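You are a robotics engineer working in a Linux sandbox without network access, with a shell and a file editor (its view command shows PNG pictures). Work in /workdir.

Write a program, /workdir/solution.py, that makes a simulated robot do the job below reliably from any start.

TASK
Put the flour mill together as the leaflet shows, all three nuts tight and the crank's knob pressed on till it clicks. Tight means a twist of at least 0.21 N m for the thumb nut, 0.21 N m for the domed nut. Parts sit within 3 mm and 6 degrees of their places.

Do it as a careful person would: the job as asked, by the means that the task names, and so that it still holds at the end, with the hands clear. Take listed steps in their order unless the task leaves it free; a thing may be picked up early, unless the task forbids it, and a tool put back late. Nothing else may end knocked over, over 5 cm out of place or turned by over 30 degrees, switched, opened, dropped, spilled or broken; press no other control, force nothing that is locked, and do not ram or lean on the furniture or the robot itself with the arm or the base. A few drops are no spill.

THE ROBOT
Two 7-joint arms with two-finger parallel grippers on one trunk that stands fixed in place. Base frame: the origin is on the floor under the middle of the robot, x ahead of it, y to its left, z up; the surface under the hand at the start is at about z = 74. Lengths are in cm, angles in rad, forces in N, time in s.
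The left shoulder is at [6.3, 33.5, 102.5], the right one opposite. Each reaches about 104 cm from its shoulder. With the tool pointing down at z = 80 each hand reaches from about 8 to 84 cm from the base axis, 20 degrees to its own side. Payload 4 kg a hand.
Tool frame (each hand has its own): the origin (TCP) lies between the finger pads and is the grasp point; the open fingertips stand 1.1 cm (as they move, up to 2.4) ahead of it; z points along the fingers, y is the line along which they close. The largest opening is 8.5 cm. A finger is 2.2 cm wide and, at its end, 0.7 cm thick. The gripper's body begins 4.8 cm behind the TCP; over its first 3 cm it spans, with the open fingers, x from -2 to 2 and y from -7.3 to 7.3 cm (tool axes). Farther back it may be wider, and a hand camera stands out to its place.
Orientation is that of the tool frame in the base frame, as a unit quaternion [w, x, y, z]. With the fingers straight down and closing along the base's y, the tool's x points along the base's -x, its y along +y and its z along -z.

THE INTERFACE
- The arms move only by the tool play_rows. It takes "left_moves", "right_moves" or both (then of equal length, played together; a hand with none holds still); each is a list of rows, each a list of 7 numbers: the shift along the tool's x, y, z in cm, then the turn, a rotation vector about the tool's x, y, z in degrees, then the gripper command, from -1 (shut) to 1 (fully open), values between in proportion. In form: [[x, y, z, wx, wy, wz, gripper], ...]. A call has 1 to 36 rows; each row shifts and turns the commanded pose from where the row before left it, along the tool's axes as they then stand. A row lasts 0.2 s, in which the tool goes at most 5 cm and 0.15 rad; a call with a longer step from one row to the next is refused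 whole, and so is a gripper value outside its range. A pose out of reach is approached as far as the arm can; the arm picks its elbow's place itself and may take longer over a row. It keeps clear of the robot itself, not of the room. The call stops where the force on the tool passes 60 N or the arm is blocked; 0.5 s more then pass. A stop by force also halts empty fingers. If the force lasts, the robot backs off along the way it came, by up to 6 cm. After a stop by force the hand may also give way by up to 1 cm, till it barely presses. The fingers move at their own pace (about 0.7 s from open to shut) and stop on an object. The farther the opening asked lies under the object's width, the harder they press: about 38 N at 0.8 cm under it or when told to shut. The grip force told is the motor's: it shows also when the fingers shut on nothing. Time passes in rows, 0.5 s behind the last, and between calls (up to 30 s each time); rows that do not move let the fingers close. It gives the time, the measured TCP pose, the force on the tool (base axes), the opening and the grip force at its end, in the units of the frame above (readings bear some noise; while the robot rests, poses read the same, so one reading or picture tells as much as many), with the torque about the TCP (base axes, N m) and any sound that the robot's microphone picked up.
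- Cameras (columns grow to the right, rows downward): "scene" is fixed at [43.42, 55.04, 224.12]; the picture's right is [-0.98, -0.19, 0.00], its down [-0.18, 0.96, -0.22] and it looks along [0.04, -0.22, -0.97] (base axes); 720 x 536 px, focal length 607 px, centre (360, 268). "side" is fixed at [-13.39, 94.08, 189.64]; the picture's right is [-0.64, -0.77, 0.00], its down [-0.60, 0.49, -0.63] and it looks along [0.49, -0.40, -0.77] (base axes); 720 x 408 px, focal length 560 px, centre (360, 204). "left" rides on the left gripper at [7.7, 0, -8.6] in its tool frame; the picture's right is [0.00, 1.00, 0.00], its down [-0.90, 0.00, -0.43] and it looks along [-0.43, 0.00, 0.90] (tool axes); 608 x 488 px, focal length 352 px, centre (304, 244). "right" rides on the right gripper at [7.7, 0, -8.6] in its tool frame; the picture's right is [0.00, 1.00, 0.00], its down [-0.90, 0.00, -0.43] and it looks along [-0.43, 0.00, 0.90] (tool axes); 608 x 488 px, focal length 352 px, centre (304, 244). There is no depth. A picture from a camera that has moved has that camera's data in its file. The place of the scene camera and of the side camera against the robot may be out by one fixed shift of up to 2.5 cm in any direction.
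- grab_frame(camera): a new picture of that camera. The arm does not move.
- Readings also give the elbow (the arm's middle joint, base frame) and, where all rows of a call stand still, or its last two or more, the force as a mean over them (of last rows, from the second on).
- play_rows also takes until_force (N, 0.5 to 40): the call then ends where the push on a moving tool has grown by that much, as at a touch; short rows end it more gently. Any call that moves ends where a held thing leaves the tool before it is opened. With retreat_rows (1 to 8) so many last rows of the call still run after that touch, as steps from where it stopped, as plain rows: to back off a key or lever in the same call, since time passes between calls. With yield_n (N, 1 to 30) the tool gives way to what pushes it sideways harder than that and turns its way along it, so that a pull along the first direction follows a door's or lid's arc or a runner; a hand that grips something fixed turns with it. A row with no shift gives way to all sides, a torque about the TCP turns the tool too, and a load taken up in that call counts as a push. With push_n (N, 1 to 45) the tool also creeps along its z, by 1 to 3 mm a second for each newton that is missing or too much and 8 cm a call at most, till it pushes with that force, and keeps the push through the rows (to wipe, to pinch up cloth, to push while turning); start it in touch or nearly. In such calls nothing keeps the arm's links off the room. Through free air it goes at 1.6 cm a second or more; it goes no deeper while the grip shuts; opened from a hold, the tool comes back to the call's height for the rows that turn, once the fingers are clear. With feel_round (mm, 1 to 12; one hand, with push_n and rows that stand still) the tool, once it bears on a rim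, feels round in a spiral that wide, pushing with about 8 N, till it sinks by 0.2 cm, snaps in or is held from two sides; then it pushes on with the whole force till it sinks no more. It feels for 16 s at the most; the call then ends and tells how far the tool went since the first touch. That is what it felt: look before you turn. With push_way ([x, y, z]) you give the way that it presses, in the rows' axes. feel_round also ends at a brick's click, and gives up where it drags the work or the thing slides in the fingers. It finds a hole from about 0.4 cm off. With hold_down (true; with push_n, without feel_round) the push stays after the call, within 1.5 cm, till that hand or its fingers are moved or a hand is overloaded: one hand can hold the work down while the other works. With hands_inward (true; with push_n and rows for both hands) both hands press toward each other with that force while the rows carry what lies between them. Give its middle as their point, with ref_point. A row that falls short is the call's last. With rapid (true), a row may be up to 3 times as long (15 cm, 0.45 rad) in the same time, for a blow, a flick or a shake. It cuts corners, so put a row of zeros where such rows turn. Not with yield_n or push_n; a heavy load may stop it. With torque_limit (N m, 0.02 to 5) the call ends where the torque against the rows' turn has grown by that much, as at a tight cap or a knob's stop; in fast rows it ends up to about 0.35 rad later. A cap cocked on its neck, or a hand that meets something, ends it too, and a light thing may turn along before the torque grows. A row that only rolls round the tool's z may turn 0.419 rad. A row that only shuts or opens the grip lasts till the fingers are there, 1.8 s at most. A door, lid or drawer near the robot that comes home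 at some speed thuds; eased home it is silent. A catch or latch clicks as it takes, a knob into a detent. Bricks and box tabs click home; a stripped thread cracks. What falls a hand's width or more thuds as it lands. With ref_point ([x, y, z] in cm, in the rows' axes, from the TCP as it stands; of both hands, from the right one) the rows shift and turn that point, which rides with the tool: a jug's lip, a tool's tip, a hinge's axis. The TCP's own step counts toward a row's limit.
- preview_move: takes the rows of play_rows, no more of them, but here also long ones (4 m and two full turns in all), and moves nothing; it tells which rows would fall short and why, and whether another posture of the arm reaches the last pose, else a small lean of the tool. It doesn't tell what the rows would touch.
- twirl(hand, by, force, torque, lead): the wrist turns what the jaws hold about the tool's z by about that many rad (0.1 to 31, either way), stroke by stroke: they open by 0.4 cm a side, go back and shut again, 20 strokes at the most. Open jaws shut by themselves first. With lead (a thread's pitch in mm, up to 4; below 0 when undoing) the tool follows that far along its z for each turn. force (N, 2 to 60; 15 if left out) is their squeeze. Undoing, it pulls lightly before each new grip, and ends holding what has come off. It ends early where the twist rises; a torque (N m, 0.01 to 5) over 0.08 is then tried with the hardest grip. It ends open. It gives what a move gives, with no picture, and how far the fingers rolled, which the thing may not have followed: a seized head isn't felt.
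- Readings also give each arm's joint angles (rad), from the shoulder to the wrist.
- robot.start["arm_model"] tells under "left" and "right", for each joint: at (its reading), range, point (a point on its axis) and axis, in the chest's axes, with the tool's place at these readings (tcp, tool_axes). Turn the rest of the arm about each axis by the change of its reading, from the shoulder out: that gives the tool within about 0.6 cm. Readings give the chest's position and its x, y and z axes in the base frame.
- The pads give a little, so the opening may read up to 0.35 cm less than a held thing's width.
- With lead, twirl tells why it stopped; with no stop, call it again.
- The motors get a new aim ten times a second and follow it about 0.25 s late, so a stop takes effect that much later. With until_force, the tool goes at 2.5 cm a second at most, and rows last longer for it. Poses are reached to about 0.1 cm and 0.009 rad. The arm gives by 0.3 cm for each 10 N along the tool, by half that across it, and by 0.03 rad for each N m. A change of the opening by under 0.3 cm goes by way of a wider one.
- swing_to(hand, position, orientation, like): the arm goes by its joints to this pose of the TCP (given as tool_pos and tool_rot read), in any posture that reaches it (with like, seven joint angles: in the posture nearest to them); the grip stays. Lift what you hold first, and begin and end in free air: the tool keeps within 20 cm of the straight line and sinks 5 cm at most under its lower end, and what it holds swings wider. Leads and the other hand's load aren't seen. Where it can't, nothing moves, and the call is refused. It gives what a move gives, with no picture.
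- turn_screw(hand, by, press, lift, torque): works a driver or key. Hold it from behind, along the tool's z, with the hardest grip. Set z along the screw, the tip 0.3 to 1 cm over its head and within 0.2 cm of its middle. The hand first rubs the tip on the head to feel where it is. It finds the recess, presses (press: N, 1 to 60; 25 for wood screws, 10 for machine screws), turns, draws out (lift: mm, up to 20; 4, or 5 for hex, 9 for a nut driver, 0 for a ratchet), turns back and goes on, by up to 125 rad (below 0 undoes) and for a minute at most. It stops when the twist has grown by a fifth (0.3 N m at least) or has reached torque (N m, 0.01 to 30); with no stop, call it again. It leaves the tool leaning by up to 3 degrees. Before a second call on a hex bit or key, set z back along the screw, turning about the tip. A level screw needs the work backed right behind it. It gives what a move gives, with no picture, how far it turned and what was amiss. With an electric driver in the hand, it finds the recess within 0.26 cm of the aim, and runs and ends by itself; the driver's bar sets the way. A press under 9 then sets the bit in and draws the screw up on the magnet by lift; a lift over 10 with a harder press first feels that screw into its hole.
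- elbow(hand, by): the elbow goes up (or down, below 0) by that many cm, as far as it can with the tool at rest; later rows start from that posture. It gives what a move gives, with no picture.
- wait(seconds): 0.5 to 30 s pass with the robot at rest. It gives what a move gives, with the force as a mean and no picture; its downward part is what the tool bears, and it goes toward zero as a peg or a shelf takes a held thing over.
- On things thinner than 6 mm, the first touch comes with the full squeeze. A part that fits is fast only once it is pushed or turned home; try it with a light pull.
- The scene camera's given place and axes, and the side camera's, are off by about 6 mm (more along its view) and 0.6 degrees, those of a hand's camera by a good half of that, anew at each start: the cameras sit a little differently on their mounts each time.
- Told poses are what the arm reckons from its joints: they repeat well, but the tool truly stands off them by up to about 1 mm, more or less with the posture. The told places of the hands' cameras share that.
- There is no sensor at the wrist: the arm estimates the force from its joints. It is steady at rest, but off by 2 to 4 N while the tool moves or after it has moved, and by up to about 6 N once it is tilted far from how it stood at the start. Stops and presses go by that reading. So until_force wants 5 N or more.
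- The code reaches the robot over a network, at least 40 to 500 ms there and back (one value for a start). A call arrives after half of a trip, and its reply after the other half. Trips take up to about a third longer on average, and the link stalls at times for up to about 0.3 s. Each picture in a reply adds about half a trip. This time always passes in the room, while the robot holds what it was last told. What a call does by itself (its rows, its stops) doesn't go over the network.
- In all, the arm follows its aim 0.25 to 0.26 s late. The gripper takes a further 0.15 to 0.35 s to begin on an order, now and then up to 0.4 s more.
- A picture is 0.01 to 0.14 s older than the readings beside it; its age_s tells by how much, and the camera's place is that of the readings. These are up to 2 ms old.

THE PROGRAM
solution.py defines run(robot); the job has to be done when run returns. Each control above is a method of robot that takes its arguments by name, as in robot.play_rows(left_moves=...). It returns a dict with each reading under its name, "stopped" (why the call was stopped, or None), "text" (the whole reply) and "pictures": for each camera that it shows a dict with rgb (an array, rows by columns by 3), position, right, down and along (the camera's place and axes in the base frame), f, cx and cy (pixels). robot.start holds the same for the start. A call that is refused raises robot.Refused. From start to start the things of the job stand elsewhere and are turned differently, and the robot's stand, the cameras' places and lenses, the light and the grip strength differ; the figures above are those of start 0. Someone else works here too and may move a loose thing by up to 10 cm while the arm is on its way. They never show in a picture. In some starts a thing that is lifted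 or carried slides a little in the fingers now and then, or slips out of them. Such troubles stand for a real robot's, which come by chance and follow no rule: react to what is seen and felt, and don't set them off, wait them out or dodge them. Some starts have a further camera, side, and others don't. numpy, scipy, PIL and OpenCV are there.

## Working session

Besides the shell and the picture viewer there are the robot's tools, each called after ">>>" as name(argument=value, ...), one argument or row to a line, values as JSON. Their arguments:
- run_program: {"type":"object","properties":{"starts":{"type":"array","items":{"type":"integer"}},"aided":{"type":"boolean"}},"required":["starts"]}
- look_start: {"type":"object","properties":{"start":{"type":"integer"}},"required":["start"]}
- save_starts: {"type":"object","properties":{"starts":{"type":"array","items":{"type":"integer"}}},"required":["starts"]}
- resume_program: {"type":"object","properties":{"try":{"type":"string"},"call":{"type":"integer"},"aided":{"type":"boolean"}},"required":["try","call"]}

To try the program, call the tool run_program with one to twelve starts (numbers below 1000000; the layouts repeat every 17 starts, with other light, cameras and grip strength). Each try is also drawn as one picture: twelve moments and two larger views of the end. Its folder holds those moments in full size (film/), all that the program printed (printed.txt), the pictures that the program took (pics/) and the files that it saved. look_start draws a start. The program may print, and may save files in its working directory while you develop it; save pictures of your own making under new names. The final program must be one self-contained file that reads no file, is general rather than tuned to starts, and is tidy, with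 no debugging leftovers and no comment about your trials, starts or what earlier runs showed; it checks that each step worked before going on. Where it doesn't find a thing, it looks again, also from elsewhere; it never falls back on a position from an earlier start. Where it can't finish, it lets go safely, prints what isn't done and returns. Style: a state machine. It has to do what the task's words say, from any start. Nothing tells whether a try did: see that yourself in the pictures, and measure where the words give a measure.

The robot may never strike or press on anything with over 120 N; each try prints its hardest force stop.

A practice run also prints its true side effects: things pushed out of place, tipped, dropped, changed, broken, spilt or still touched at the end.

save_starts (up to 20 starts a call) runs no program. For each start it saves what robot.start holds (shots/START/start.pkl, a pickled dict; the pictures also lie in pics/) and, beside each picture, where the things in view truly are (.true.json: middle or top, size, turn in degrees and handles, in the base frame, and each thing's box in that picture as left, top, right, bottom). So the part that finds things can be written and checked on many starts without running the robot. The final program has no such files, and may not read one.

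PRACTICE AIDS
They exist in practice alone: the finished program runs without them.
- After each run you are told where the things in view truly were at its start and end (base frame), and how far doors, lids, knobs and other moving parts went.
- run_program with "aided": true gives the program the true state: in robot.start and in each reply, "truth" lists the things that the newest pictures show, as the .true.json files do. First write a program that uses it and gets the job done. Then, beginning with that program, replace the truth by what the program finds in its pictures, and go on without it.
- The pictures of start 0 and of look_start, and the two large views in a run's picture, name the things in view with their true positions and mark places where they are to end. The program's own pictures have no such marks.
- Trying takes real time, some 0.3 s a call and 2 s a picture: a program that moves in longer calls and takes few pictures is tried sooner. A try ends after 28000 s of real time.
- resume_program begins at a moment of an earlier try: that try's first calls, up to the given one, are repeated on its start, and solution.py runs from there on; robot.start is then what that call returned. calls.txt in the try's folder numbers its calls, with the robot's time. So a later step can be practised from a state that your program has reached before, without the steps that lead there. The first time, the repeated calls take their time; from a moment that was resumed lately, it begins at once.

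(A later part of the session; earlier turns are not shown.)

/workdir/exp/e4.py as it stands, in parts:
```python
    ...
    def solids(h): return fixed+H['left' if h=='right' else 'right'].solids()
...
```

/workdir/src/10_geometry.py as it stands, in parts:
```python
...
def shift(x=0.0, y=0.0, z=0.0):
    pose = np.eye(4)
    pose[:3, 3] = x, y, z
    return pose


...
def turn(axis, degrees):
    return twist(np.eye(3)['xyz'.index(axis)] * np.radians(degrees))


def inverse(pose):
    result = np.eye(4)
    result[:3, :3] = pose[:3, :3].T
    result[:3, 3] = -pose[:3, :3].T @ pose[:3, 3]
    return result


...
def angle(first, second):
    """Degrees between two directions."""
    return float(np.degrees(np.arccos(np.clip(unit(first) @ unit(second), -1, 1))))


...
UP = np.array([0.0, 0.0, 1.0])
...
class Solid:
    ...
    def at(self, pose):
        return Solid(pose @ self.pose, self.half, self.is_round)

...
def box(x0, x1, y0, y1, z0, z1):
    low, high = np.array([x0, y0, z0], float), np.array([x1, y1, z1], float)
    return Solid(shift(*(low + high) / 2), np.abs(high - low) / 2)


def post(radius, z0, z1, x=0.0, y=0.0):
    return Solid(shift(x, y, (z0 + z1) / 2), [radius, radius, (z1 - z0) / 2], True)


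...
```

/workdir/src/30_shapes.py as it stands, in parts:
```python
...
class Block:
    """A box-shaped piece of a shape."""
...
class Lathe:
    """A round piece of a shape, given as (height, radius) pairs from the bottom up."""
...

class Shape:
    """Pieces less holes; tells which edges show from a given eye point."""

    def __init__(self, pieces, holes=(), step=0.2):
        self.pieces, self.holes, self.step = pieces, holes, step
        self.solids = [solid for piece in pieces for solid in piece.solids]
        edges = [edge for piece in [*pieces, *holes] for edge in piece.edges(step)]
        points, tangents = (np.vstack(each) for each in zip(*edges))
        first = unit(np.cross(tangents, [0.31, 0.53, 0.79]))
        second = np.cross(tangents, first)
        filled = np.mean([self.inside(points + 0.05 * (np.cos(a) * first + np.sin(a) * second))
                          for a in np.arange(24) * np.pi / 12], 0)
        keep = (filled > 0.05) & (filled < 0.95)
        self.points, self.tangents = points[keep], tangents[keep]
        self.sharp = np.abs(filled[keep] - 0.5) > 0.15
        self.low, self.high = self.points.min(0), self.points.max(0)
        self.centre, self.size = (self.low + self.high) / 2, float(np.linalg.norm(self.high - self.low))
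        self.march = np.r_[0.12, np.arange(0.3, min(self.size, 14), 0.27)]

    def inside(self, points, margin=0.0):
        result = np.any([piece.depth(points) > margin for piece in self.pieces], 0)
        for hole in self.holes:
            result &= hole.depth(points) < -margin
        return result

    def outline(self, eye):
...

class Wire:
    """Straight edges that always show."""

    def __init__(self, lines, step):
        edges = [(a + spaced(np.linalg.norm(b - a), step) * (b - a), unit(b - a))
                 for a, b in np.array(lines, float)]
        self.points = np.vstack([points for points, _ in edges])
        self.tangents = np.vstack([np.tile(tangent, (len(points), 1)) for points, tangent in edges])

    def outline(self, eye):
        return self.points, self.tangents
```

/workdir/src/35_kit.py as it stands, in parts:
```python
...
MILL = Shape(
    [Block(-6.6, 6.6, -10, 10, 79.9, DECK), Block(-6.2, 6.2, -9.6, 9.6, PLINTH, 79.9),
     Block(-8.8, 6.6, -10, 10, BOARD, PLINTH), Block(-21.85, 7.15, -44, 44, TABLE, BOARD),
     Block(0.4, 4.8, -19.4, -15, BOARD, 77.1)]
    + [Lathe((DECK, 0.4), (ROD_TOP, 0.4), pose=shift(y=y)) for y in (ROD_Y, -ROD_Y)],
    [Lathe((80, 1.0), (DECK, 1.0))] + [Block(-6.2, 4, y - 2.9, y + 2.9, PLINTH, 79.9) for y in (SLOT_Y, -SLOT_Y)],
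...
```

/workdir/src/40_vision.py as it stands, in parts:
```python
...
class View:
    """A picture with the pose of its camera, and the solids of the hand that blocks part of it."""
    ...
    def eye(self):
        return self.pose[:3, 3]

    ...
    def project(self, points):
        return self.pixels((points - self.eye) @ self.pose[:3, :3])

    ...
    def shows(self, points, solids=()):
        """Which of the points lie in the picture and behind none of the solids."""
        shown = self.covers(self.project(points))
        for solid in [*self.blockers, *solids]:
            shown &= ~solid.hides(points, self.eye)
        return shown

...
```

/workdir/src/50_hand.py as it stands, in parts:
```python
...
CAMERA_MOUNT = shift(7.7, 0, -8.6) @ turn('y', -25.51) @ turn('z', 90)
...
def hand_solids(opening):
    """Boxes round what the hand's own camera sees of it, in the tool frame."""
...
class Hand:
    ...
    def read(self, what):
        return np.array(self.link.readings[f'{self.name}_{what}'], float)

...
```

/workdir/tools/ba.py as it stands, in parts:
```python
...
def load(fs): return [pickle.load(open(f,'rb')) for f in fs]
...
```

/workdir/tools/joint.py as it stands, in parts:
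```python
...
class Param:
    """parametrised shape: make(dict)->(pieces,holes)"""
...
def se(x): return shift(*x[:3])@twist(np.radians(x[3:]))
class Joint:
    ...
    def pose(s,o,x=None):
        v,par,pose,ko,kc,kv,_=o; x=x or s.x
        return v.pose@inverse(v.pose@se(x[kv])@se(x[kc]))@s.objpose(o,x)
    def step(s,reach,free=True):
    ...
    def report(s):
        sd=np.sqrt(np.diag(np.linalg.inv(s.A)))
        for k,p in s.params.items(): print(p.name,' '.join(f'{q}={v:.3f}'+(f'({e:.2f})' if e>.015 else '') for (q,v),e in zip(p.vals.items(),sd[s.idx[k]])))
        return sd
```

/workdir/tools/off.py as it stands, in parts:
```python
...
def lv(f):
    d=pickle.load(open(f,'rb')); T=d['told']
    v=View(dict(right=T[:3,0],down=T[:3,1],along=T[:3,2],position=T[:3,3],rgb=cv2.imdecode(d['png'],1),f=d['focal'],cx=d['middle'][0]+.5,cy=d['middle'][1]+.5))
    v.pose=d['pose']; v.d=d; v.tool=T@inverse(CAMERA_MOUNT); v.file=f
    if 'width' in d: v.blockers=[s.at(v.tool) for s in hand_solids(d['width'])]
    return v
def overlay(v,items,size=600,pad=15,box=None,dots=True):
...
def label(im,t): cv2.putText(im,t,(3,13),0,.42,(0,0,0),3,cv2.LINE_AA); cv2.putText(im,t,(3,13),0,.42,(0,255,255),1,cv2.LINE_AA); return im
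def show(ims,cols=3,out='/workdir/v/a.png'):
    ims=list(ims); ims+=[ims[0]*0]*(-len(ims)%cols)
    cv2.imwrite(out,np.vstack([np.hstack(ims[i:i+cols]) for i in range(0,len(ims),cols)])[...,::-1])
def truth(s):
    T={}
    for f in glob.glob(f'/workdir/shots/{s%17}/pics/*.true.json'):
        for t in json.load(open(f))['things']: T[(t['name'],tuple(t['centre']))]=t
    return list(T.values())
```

```bash
cd /workdir && cat > tools/data.py <<'E'
from joint import *
import os
CX=pickle.load(open('/workdir/v/cal2.pkl','rb'))[0]
def views_of(s):
    r=[r for r in glob.glob('runs/00[56]_*') if r.endswith(f'start{s}')]
    if not r: return []
    r=r[0]; V=[]
    for f in sorted(glob.glob(r+'/v*.pkl')):
        v=lv(f); v.pose=v.told@se(CX[r+v.d['tag'][0]]); v.mill=shift(*CX[r][:2])@v.d['mill']; V.append(v)
    if s==0:
        for f in sorted(glob.glob('runs/003_start0/[lr]_*.pkl')):
            v=View(pickle.load(open(f,'rb')),se(CX[r+os.path.basename(f)[0]])); v.file=f; v.mill=V[0].mill; v.tool=v.told@inverse(CAMERA_MOUNT); v.blockers=[q.at(v.tool) for q in hand_solids(8.5)]; V.append(v)
    return V
STARTS=[0,1,2,3,4,5,7,8,9,10,11,13,14,15]
def crop(v,c,r,size=300,items=()):
    d=(c-v.eye)@v.pose[:3,2]; return overlay(v,items,size,box=(*v.project(np.array(c)),r*v.focal/d))
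E
cat > tools/side.py <<'E'
from data import *
C={}
for s in STARTS:
    V=views_of(s)
    for t in truth(s):
        c=np.array(t['centre']); r=max(t['size'])*.62+.3
        for v in V:
            if v.shows(c+np.vstack([np.eye(3),-np.eye(3)])*r*.6,[q.at(v.mill) for q in MILL.solids[:3]]).all():
                d=np.linalg.norm(v.eye-c); ob=np.sin(np.radians(angle(v.eye-c,UP))) if t['tilt']<60 else 1
                C.setdefault(t['name'],[]).append((ob**1.5/d,label(crop(v,c,r,260),f"{t['name']} {s}")))
N=['bronze bearing','white bush','hopper','feed worm','stone case','thumb nut','lower millstone','upper millstone','crank','flour drawer']
show([im for n in N for _,im in sorted(C[n],key=lambda a:-a[0])[:3]],6)
E
time python3 tools/side.py
```

```text
real	0m4.775s
user	0m4.769s
sys	0m0.171s
```

View /workdir/v/a.png

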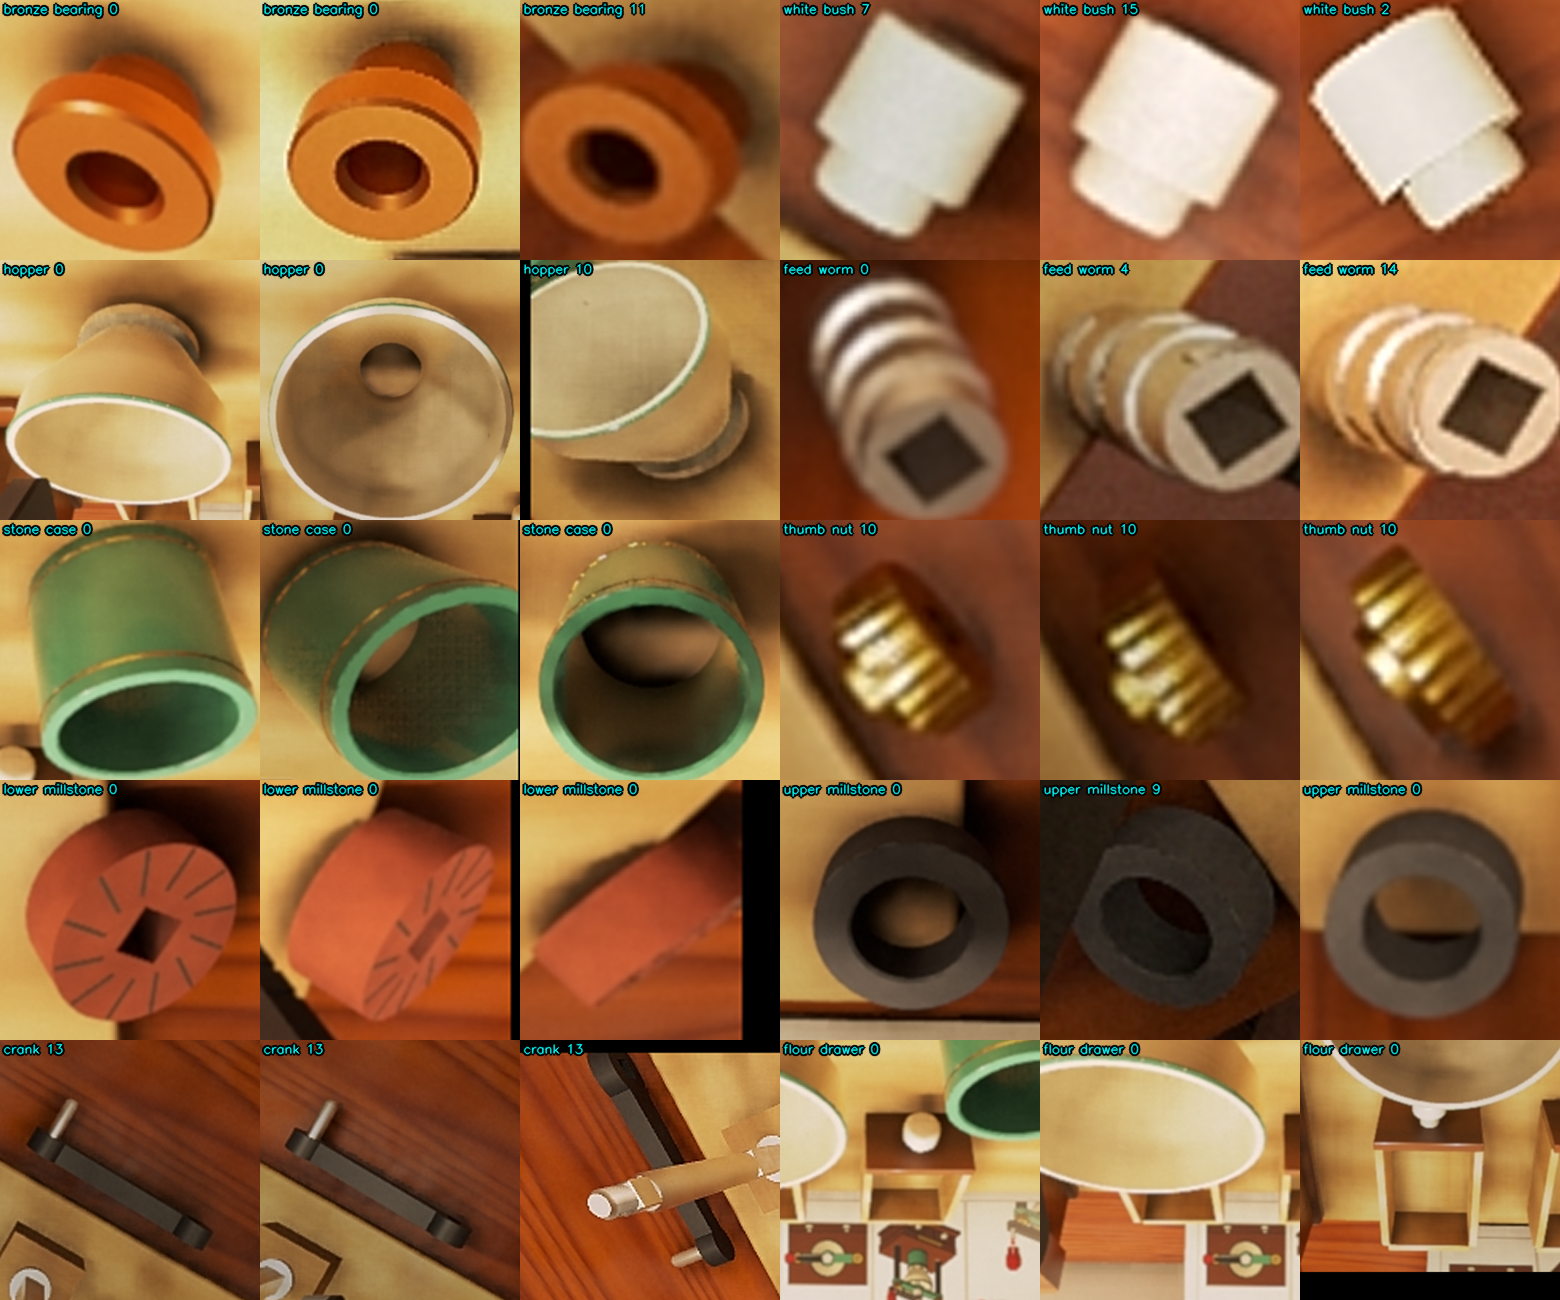

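```bash
cd /workdir && cat > tools/prof.py <<'E'
from data import *
def P(name,f,step=.2,**vals): return Param(lambda d:f(type('o',(),d)),vals,step,.1,name)
L,B=Lathe,Block
PS=[P('bronze bearing',lambda g:([L((0,g.r0),(g.z1,g.r0),(g.z1,g.r1),(g.z2,g.r1),(g.h,g.r2))],[L((0,g.hr),(g.h,g.hr))]),r0=.96,z1=1.4,r1=1.5,z2=2.25,r2=1.4,h=2.4,hr=.7),
P('white bush',lambda g:([L((0,.92),(g.z1,.92),(g.z1,g.r1),(g.h,g.r1))],[L((0,g.hr),(g.h,g.hr))]),z1=.9,r1=1.35,h=3.1,hr=.65),
P('hopper',lambda g:([L((0,g.r0),(g.z0,g.r0),(g.z1,g.r1),(g.z2,g.r2),(g.h,g.r3))],[L((0,g.hr),(g.hz,g.hr),(g.z2+.1,g.r2-.35),(g.h,g.hr2))]),.35,r0=2.9,z0=.6,z1=1.2,r1=2.1,z2=5,r2=4.4,h=7,r3=4.55,hr=1.4,hz=.8,hr2=4.2),
P('feed worm',lambda g:([L((0,g.r),(g.h,g.r1))],[B(-g.s,g.s,-g.s,g.s,0,g.h)]),r=1.2,r1=1.2,h=3,s=.63),
P('stone case',lambda g:([L((0,g.r),(g.h,g.r1))],[L((0,g.hr),(g.h,g.hr1))]),.3,r=2.9,r1=2.9,h=5.5,hr=2.45,hr1=2.45),
P('thumb nut',lambda g:([L((0,.65),(g.z,.65),(g.z,g.r),(g.h,g.r1))],[L((0,g.hr),(g.h,g.hr))]),z=.35,r=1.4,r1=1.4,h=1.4,hr=.38),
P('lower millstone',lambda g:([L((0,g.r),(g.h,g.r1))],[B(-g.s,g.s,-g.s,g.s,0,g.h)]),r=2.3,r1=2.3,h=1.8,s=.63),
P('upper millstone',lambda g:([L((0,g.r),(g.h,g.r1))],[L((0,g.hr),(g.h,g.hr1))]),r=2.4,r1=2.4,h=1.6,hr=1.45,hr1=1.45),
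P('black pillar',lambda g:([L((0,g.r),(g.h,g.r1))],[L((0,g.hr),(g.h,g.hr))]),.3,r=1,r1=1,h=11.8,hr=.48),
P('bridge bar',lambda g:([B(-g.l,g.l,-g.w,g.w,0,g.h),L((0,g.r),(g.h,g.r))]+[L((0,g.re),(g.h,g.re),pose=shift(x)) for x in(g.l,-g.l)],[L((0,g.hr),(g.h,g.hr))]+[L((0,g.he),(g.h,g.he),pose=shift(x)) for x in(g.l,-g.l)]),.3,l=7.5,w=.95,h=1,r=1.85,re=1.3,hr=.97,he=.47),
P('crank',lambda g:([B(-g.l,0,-g.w,g.w,0,g.h),L((0,g.r),(g.h,g.r)),L((0,g.re),(g.h,g.re),(g.h,g.rp),(g.hp,g.rp),pose=shift(-g.l))],[B(-g.s,g.s,-g.s,g.s,0,g.h)]),.25,l=9.5,w=.8,h=1.2,r=1.2,re=1,rp=.35,hp=3.6,s=.45),
P('flour drawer',lambda g:([B(g.f1,g.b,-g.w,g.w,0,g.h),B(g.f0,g.f1,-g.fw,g.fw,0,g.fh),L((0,g.nr),(g.k0,g.nr),(g.k0,g.kr),(g.k1,g.kr),pose=shift(g.f0,0,g.kz)@turn('y',-90))],[B(g.f1,g.ib,-g.iw,g.iw,g.fl,g.h)]),.4,f0=-3.75,f1=-3.25,b=5.85,w=2.75,h=3.3,fw=2.8,fh=3.5,nr=.5,k0=1,kr=.95,k1=2.1,kz=1.75,ib=5.45,iw=2.4,fl=.4),
P('spindle',lambda g:([L((1.7,g.rc),(g.zc,g.rc)),B(-g.s,g.s,-g.s,g.s,g.zc,g.z1),L((g.z1,g.r),(g.z2,g.r)),B(-g.t,g.t,-g.t,g.t,g.z2,g.z3),L((g.z3,g.rt),(g.h,g.rt))],[]),.2,rc=1.1,zc=2.4,s=.6,z1=6.9,r=.55,z2=16.5,t=.4,z3=17.6,rt=.32,h=19.2)]
J=Joint(); z=J.var('z',[1e-4]*6); VS={s:views_of(s) for s in STARTS}
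for p in PS:
    C=[]
    for s in STARTS:
        for t in truth(s):
            if t['name']!=p.name or t['tilt']>1: continue
            c=np.array(t['centre']); T=shift(*c[:2],t['foot_top_z'][0])@turn('z',t['yaw']); m=VS[s][0].mill
            if p.name=='crank': T=T@shift(-4.65)@turn('z',180)
            if p.name=='flour drawer': T=T@turn('z',90)
            sol=[q.at(m) for q in MILL.solids[:2]]
            for v in VS[s]:
                if v.shows(c+np.vstack([np.eye(3),-np.eye(3)]),sol).all(): C.append((np.linalg.norm(v.eye-c),v,T,(p.name,s,*c),sol))
    for d,v,T,k,sol in sorted(C,key=lambda a:a[0])[:24]: J.add(v,p,T,J.var(k,[.07,.07,.02,.1,.1,2]),z,J.var((v.file,p.name),[.03,.03,.03,.03,.03,.03]),sol)
for r in(4,3,3,2,2): print(round(J.step(r),3),end=' ')
J.report()
ims=[]
for p in PS:
    o=[o for o in J.obs if o[1] is p]; ob=sorted(o[:8],key=lambda q:-angle(q[0].eye-q[2][:3,3],UP))
    ims+=[overlay(q[0],[(p.shape,J.pose(q),())],300,6) for q in (ob[0],o[0] if o[0] is not ob[0] else o[1])]
show(ims,6)
E
time python3 tools/prof.py
```

```text
0.561 0.79 0.799 0.814 0.813 bronze bearing r0=0.961(0.03) z1=1.507(0.04) r1=1.514 z2=2.298(0.03) r2=1.518 h=2.307(0.03) hr=0.732
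white bush z1=0.901(0.04) r1=1.414 h=2.946(0.03) hr=0.587
hopper r0=2.830(0.02) z0=0.573(0.06) z1=1.139(0.09) r1=2.207(0.06) z2=5.006(0.04) r2=4.451 h=6.982(0.02) r3=4.523 hr=1.678 hz=0.880(0.05) hr2=4.247
feed worm r=1.188 r1=1.168 h=2.961(0.03) s=0.603
stone case r=2.936 r1=2.934 h=5.410(0.02) hr=2.500 hr1=2.488
thumb nut z=0.234(0.06) r=1.227(0.02) r1=1.323 h=1.354(0.04) hr=0.387
lower millstone r=2.394 r1=2.404 h=1.762(0.02) s=0.625
upper millstone r=2.385 r1=2.394 h=1.478(0.02) hr=1.493 hr1=1.475
black pillar r=0.960 r1=0.971 h=11.765(0.02) hr=0.460
bridge bar l=7.515 w=1.119 h=0.885(0.03) r=2.013 re=1.403 hr=1.008 he=0.423
crank l=9.476 w=0.798 h=1.155(0.02) r=1.292 re=1.086 rp=0.317 hp=3.535(0.04) s=0.442
flour drawer f0=-3.961(0.02) f1=-3.513(0.02) b=6.093(0.02) w=2.840 h=3.048(0.03) fw=2.778 fh=3.443(0.03) nr=0.471(0.02) k0=0.986 kr=0.888 k1=1.833(0.02) kz=1.904(0.04) ib=5.340(0.02) iw=2.400 fl=0.454(0.03)
spindle rc=1.114 zc=2.531(0.03) s=0.571 z1=7.021(0.05) r=0.591 z2=16.639(0.03) t=0.414 z3=17.680(0.02) rt=0.315 h=19.135(0.02)
real	0m26.995s
user	0m24.820s
sys	0m2.884s
```

View /workdir/v/a.png

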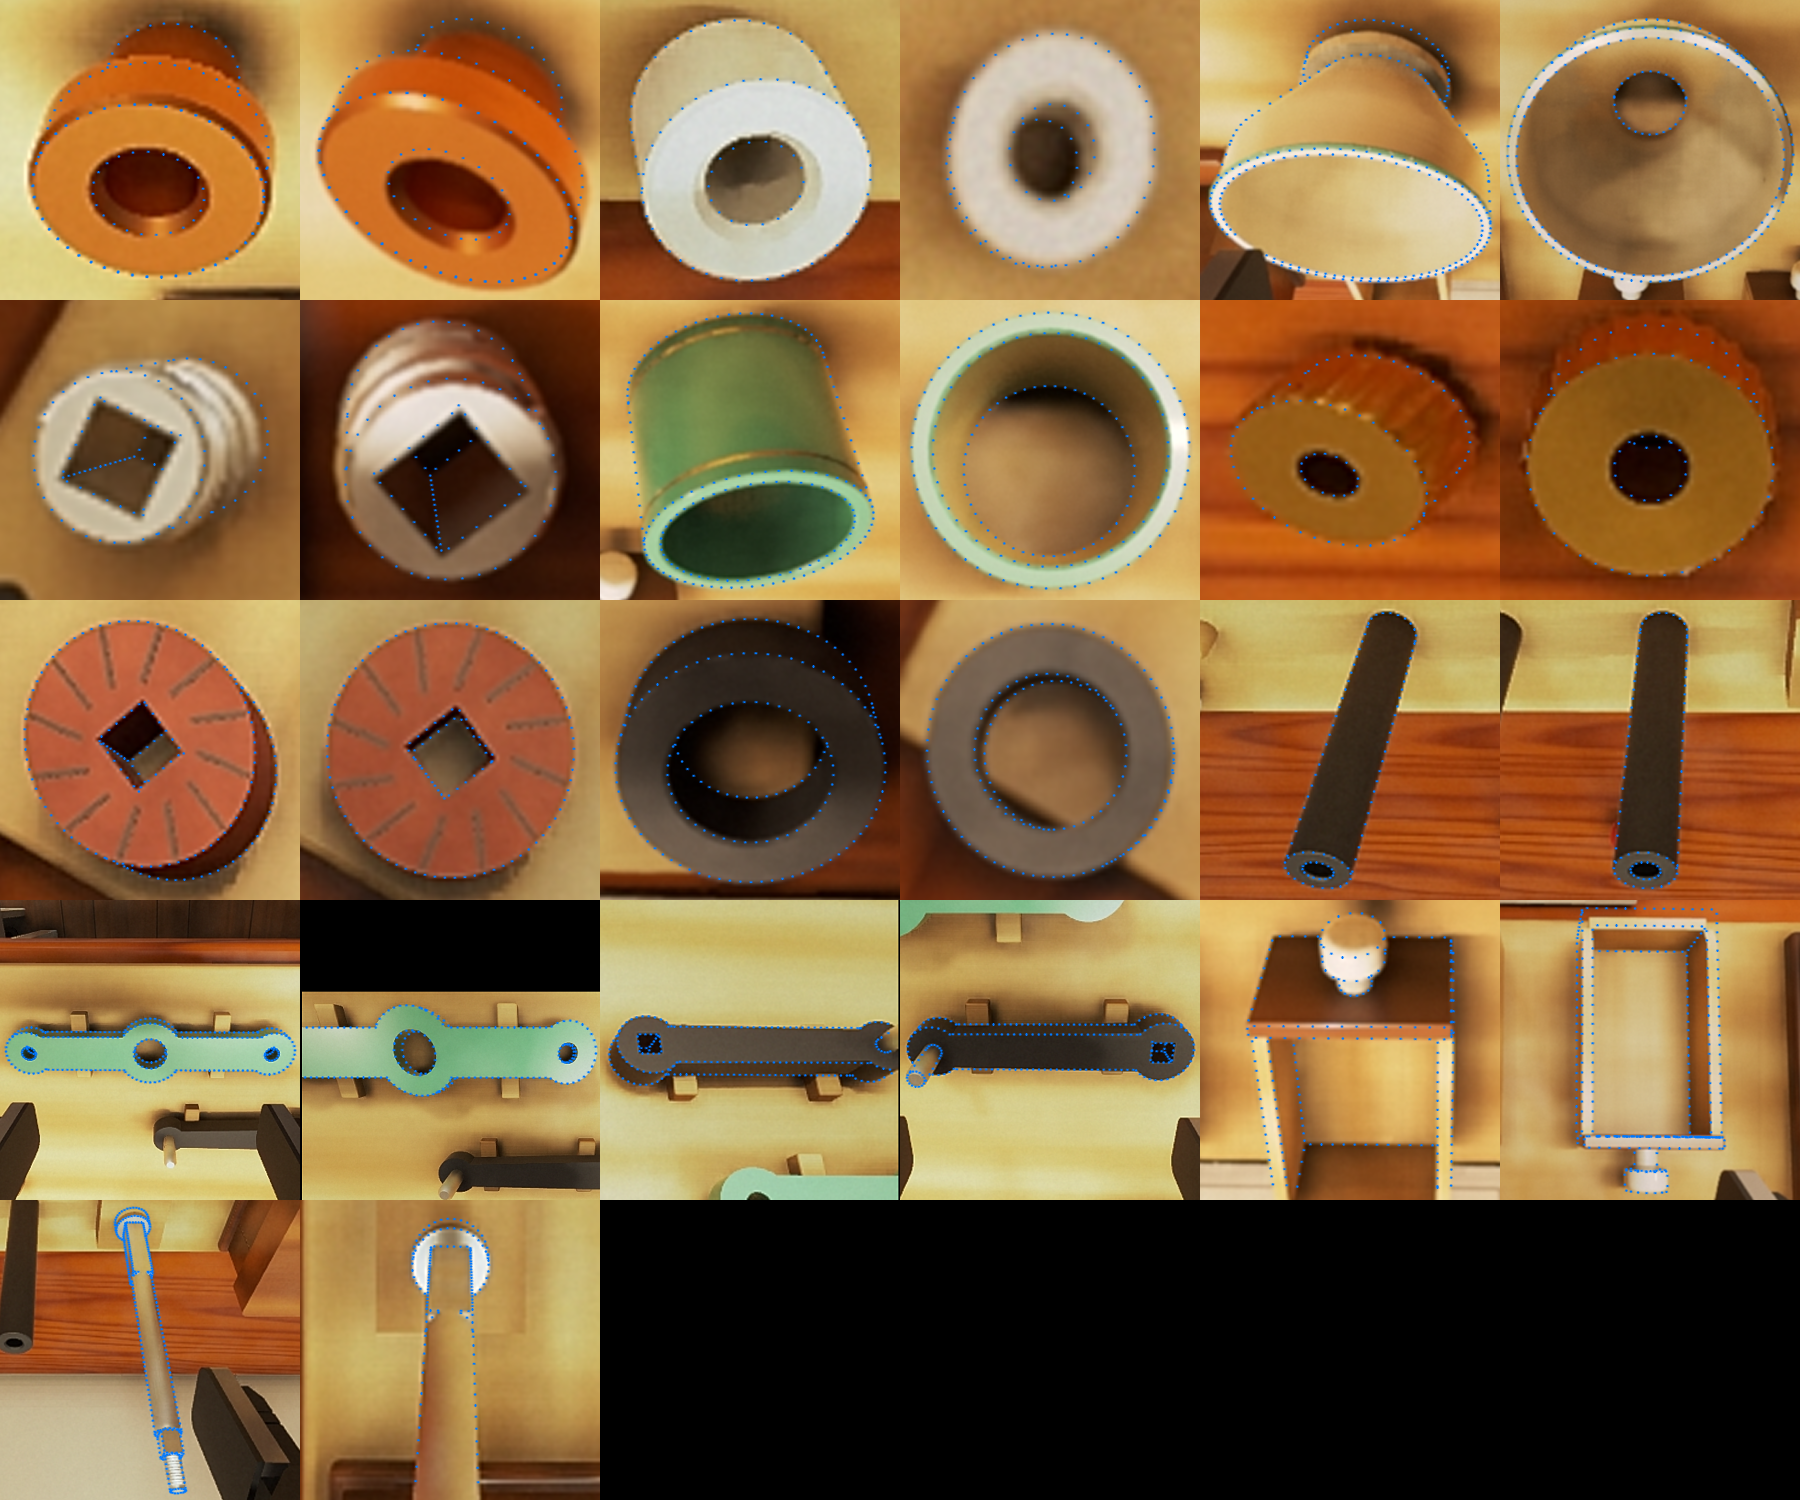

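```bash
cd /workdir
cat > src/35_kit.py <<'E'


# ---------------------------------------------------------------- the kit and the room
# In the mill's frame the origin lies on the floor under the spindle, and the drawers open toward -x.

TABLE, BOARD, PLINTH, DECK = 74.0, 75.2, 76.2, 82.22
ROD_Y, ROD_TOP, SLOT_Y, CRANK_ARM = 7.5, 96.78, 4.7, 9.5
ROOM = [box(-23.8, 28, -60, 60, 60, TABLE), box(27.5, 60, -150, 150, 0, 250), box(-30, 28, -150, -61, 0, 90.5),
        box(-20, 28, -150, -64, 0, 95), box(-130, -50, 29, 100, 0, 162), box(-130, 28, 88, 150, 0, 250),
        box(0, 12, 16.5, 60, 0, 33).at(shift(8.3, 0, TABLE) @ turn('y', 16)), box(8.5, 28, 16.8, 60, 70, 75)]
TRAY = Block(-21.48, 7.36, -43.87, 43.87, TABLE, BOARD)
STAND = Block(0.52, 4.9, -19.37, -14.98, BOARD, 77.37)
BASE = [Block(-6.53, 6.53, -9.98, 9.98, 79.75, DECK), Block(-6.3, 6.3, -9.73, 9.73, PLINTH - 0.1, 79.75),
        Block(-8.74, 6.3, -9.93, 9.93, BOARD, PLINTH - 0.1)]
RESTS = [Block(x0, x1, y - 0.5, y + 0.5, BOARD, 76) for x0, x1, rows
         in ((-11.9, -8.3, (-19, -25)), (-18.8, -14.4, (-23.5, -32.5))) for y in rows]
PEGS = [post(0.45, BOARD, 76.4, x, -39) for x in (2.7, -4)]
RODS = [Lathe((DECK, 0.387), (95.05, 0.387), (95.05, 0.314), (ROD_TOP, 0.314), pose=shift(y=y))
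        for y in (ROD_Y, -ROD_Y)]
MILL = Shape([*BASE, TRAY, STAND, *RODS],
             [tube(1, 80, DECK)] + [Block(-6.3, 4, y - 2.9, y + 2.9, PLINTH - 0.1, 79.75) for y in (SLOT_Y, -SLOT_Y)],
             step=0.7)


class Kind:
    """A sort of part. Its origin lies in its foot, and z is up as it sits in the mill.

    period: the turn about z after which it looks the same, 0 if it is round
    lying: the turns that lay it on its side; reversible: whether it is the same upside down
    """

    def __init__(self, name, shape, period=0, lying=(turn('y', 90),), reversible=False):
        self.name, self.shape, self.period, self.lying, self.reversible = name, shape, period, lying, reversible


DRAWER = Kind('drawer', Shape(
    [Block(-3.5, 5.75, -2.78, 2.78, 0, 3.1), Block(-3.96, -3.5, -2.8, 2.8, 0, 3.47),
     Lathe((0, 0.47), (1, 0.47), (1, 0.89), (1.85, 0.89), pose=shift(-3.96, 0, 1.9) @ turn('y', -90))],
    [Block(-3.5, 5.35, -2.4, 2.4, 0.45, 3.1)], 0.4), 360, (turn('x', 90), turn('x', -90)))
BEARING = Kind('bearing', Shape([Lathe((0, 0.96), (1.4, 0.96), (1.4, 1.51), (2.33, 1.51))], [tube(0.73, 0, 2.33)]),
               lying=(turn('y', 68),))
SPINDLE = Kind('spindle', Shape(
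    [Lathe((0, 0.57), (2.15, 0.57), (2.15, 1.11), (2.55, 1.11)), square(0.575, 2.55, 7.02), tube(0.58, 7.02, 16.64),
     square(0.41, 16.64, 17.68), tube(0.315, 17.68, 19.15)], step=0.25), 90, (turn('y', 92),))
LOWER_STONE = Kind('lower millstone', Shape([tube(2.4, 0, 1.78)], [square(0.62, 0, 1.78)]), 90)
WORM = Kind('feed worm', Shape([tube(1.18, 0, 2.98)], [square(0.61, 0, 2.98)]), 90, reversible=True)
UPPER_STONE = Kind('upper millstone', Shape([tube(2.39, 0, 1.54)], [tube(1.48, 0, 1.54)]), reversible=True)
CASE = Kind('stone case', Shape([tube(2.93, 0, 5.45)], [tube(2.49, 0, 5.45)], 0.3), reversible=True)
HOPPER = Kind('hopper', Shape(
    [Lathe((0, 2.45), (0.6, 2.45), (0.6, 2.9), (1.1, 2.9), (1.1, 2.1), (5.4, 4.4), (7, 4.52))],
    [Lathe((0, 1.68), (0.9, 1.68), (5.5, 4.1), (7, 4.25))], 0.35), lying=(turn('y', 72),))
PILLAR = Kind('pillar', Shape([tube(0.97, 0, 11.78)], [tube(0.46, 0, 11.78)], 0.3), reversible=True)
BRIDGE = Kind('bridge bar', Shape(
    [Block(-ROD_Y, ROD_Y, -1.11, 1.11, 0, 0.95), tube(2, 0, 0.95), tube(1.4, 0, 0.95, ROD_Y), tube(1.4, 0, 0.95, -ROD_Y)],
    [tube(1, 0, 0.95), tube(0.43, 0, 0.95, ROD_Y), tube(0.43, 0, 0.95, -ROD_Y)], 0.3), 180, (), True)
BUSH = Kind('bush', Shape([Lathe((0, 0.96), (0.9, 0.96), (0.9, 1.4), (3.05, 1.4))], [tube(0.6, 0, 3.05)]))
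THUMB_NUT = Kind('thumb nut', Shape([Lathe((0, 0.65), (0.3, 0.65), (0.3, 1.33), (1.38, 1.33))], [tube(0.38, 0, 1.38)]))
CRANK = Kind('crank', Shape(
    [Block(0, CRANK_ARM, -0.8, 0.8, 0, 1.17), tube(1.29, 0, 1.17), tube(1.09, 0, 1.17, CRANK_ARM),
     tube(0.32, 1.17, 3.56, CRANK_ARM)], [square(0.44, 0, 1.17)], 0.25), 360, (turn('x', 90), turn('x', -90)))
DOMED_NUT = Kind('domed nut', Shape([Lathe((0, 1.35), (1.3, 1.35), (1.3, 1), (1.8, 0.7), (2, 0.2))]))
KNOB = Kind('knob', Shape([Lathe((0, 1.05), (1, 1.07), (2.3, 1.5), (3.3, 1.5), (4.1, 0.97), (4.4, 0.2))]),
            lying=(turn('y', 79), turn('y', 92)))
E
python3 - <<'E'
import re
s=open('/workdir/src/30_shapes.py').read()
s=s[:s.index('\n\nclass Wire:')]
s=s.replace('''class Shape:
''','''def tube(radius, z0, z1, x=0.0):
    return Lathe((z0, radius), (z1, radius), pose=shift(x))


def square(half, z0, z1):
    return Block(-half, half, -half, half, z0, z1)


class Shape:
''')
s=s.replace('''        self.march = np.r_[0.12, np.arange(0.3, min(self.size, 14), 0.27)]
''','''        self.march = np.r_[0.12, np.arange(0.3, min(self.size, 14), 0.27)]

    @cached_property
    def core(self):
        """Points scattered through the material."""
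        points = np.random.default_rng(0).uniform(self.low, self.high, (4000, 3))
        return points[self.inside(points, 0.08)][:150]
''')
open('/workdir/src/30_shapes.py','w').write(s)
E
cat > tools/dn.py <<'E'
from data import *
V=views_of(0); ims=[]
for c,r in (([63.0,-23.0,75.3],2.5),([73.6,7.2,75.5],4)):
    W=sorted([v for v in V if v.shows(np.array([c]))[0]],key=lambda v:np.linalg.norm(v.eye-c))
    ims+=[label(crop(v,np.array(c),r,300),v.file[-14:]+' %.0f'%angle(v.eye-c,UP)) for v in W[:5]]
show(ims,5)
E
python3 tools/dn.py
```

```text
(no output)
```

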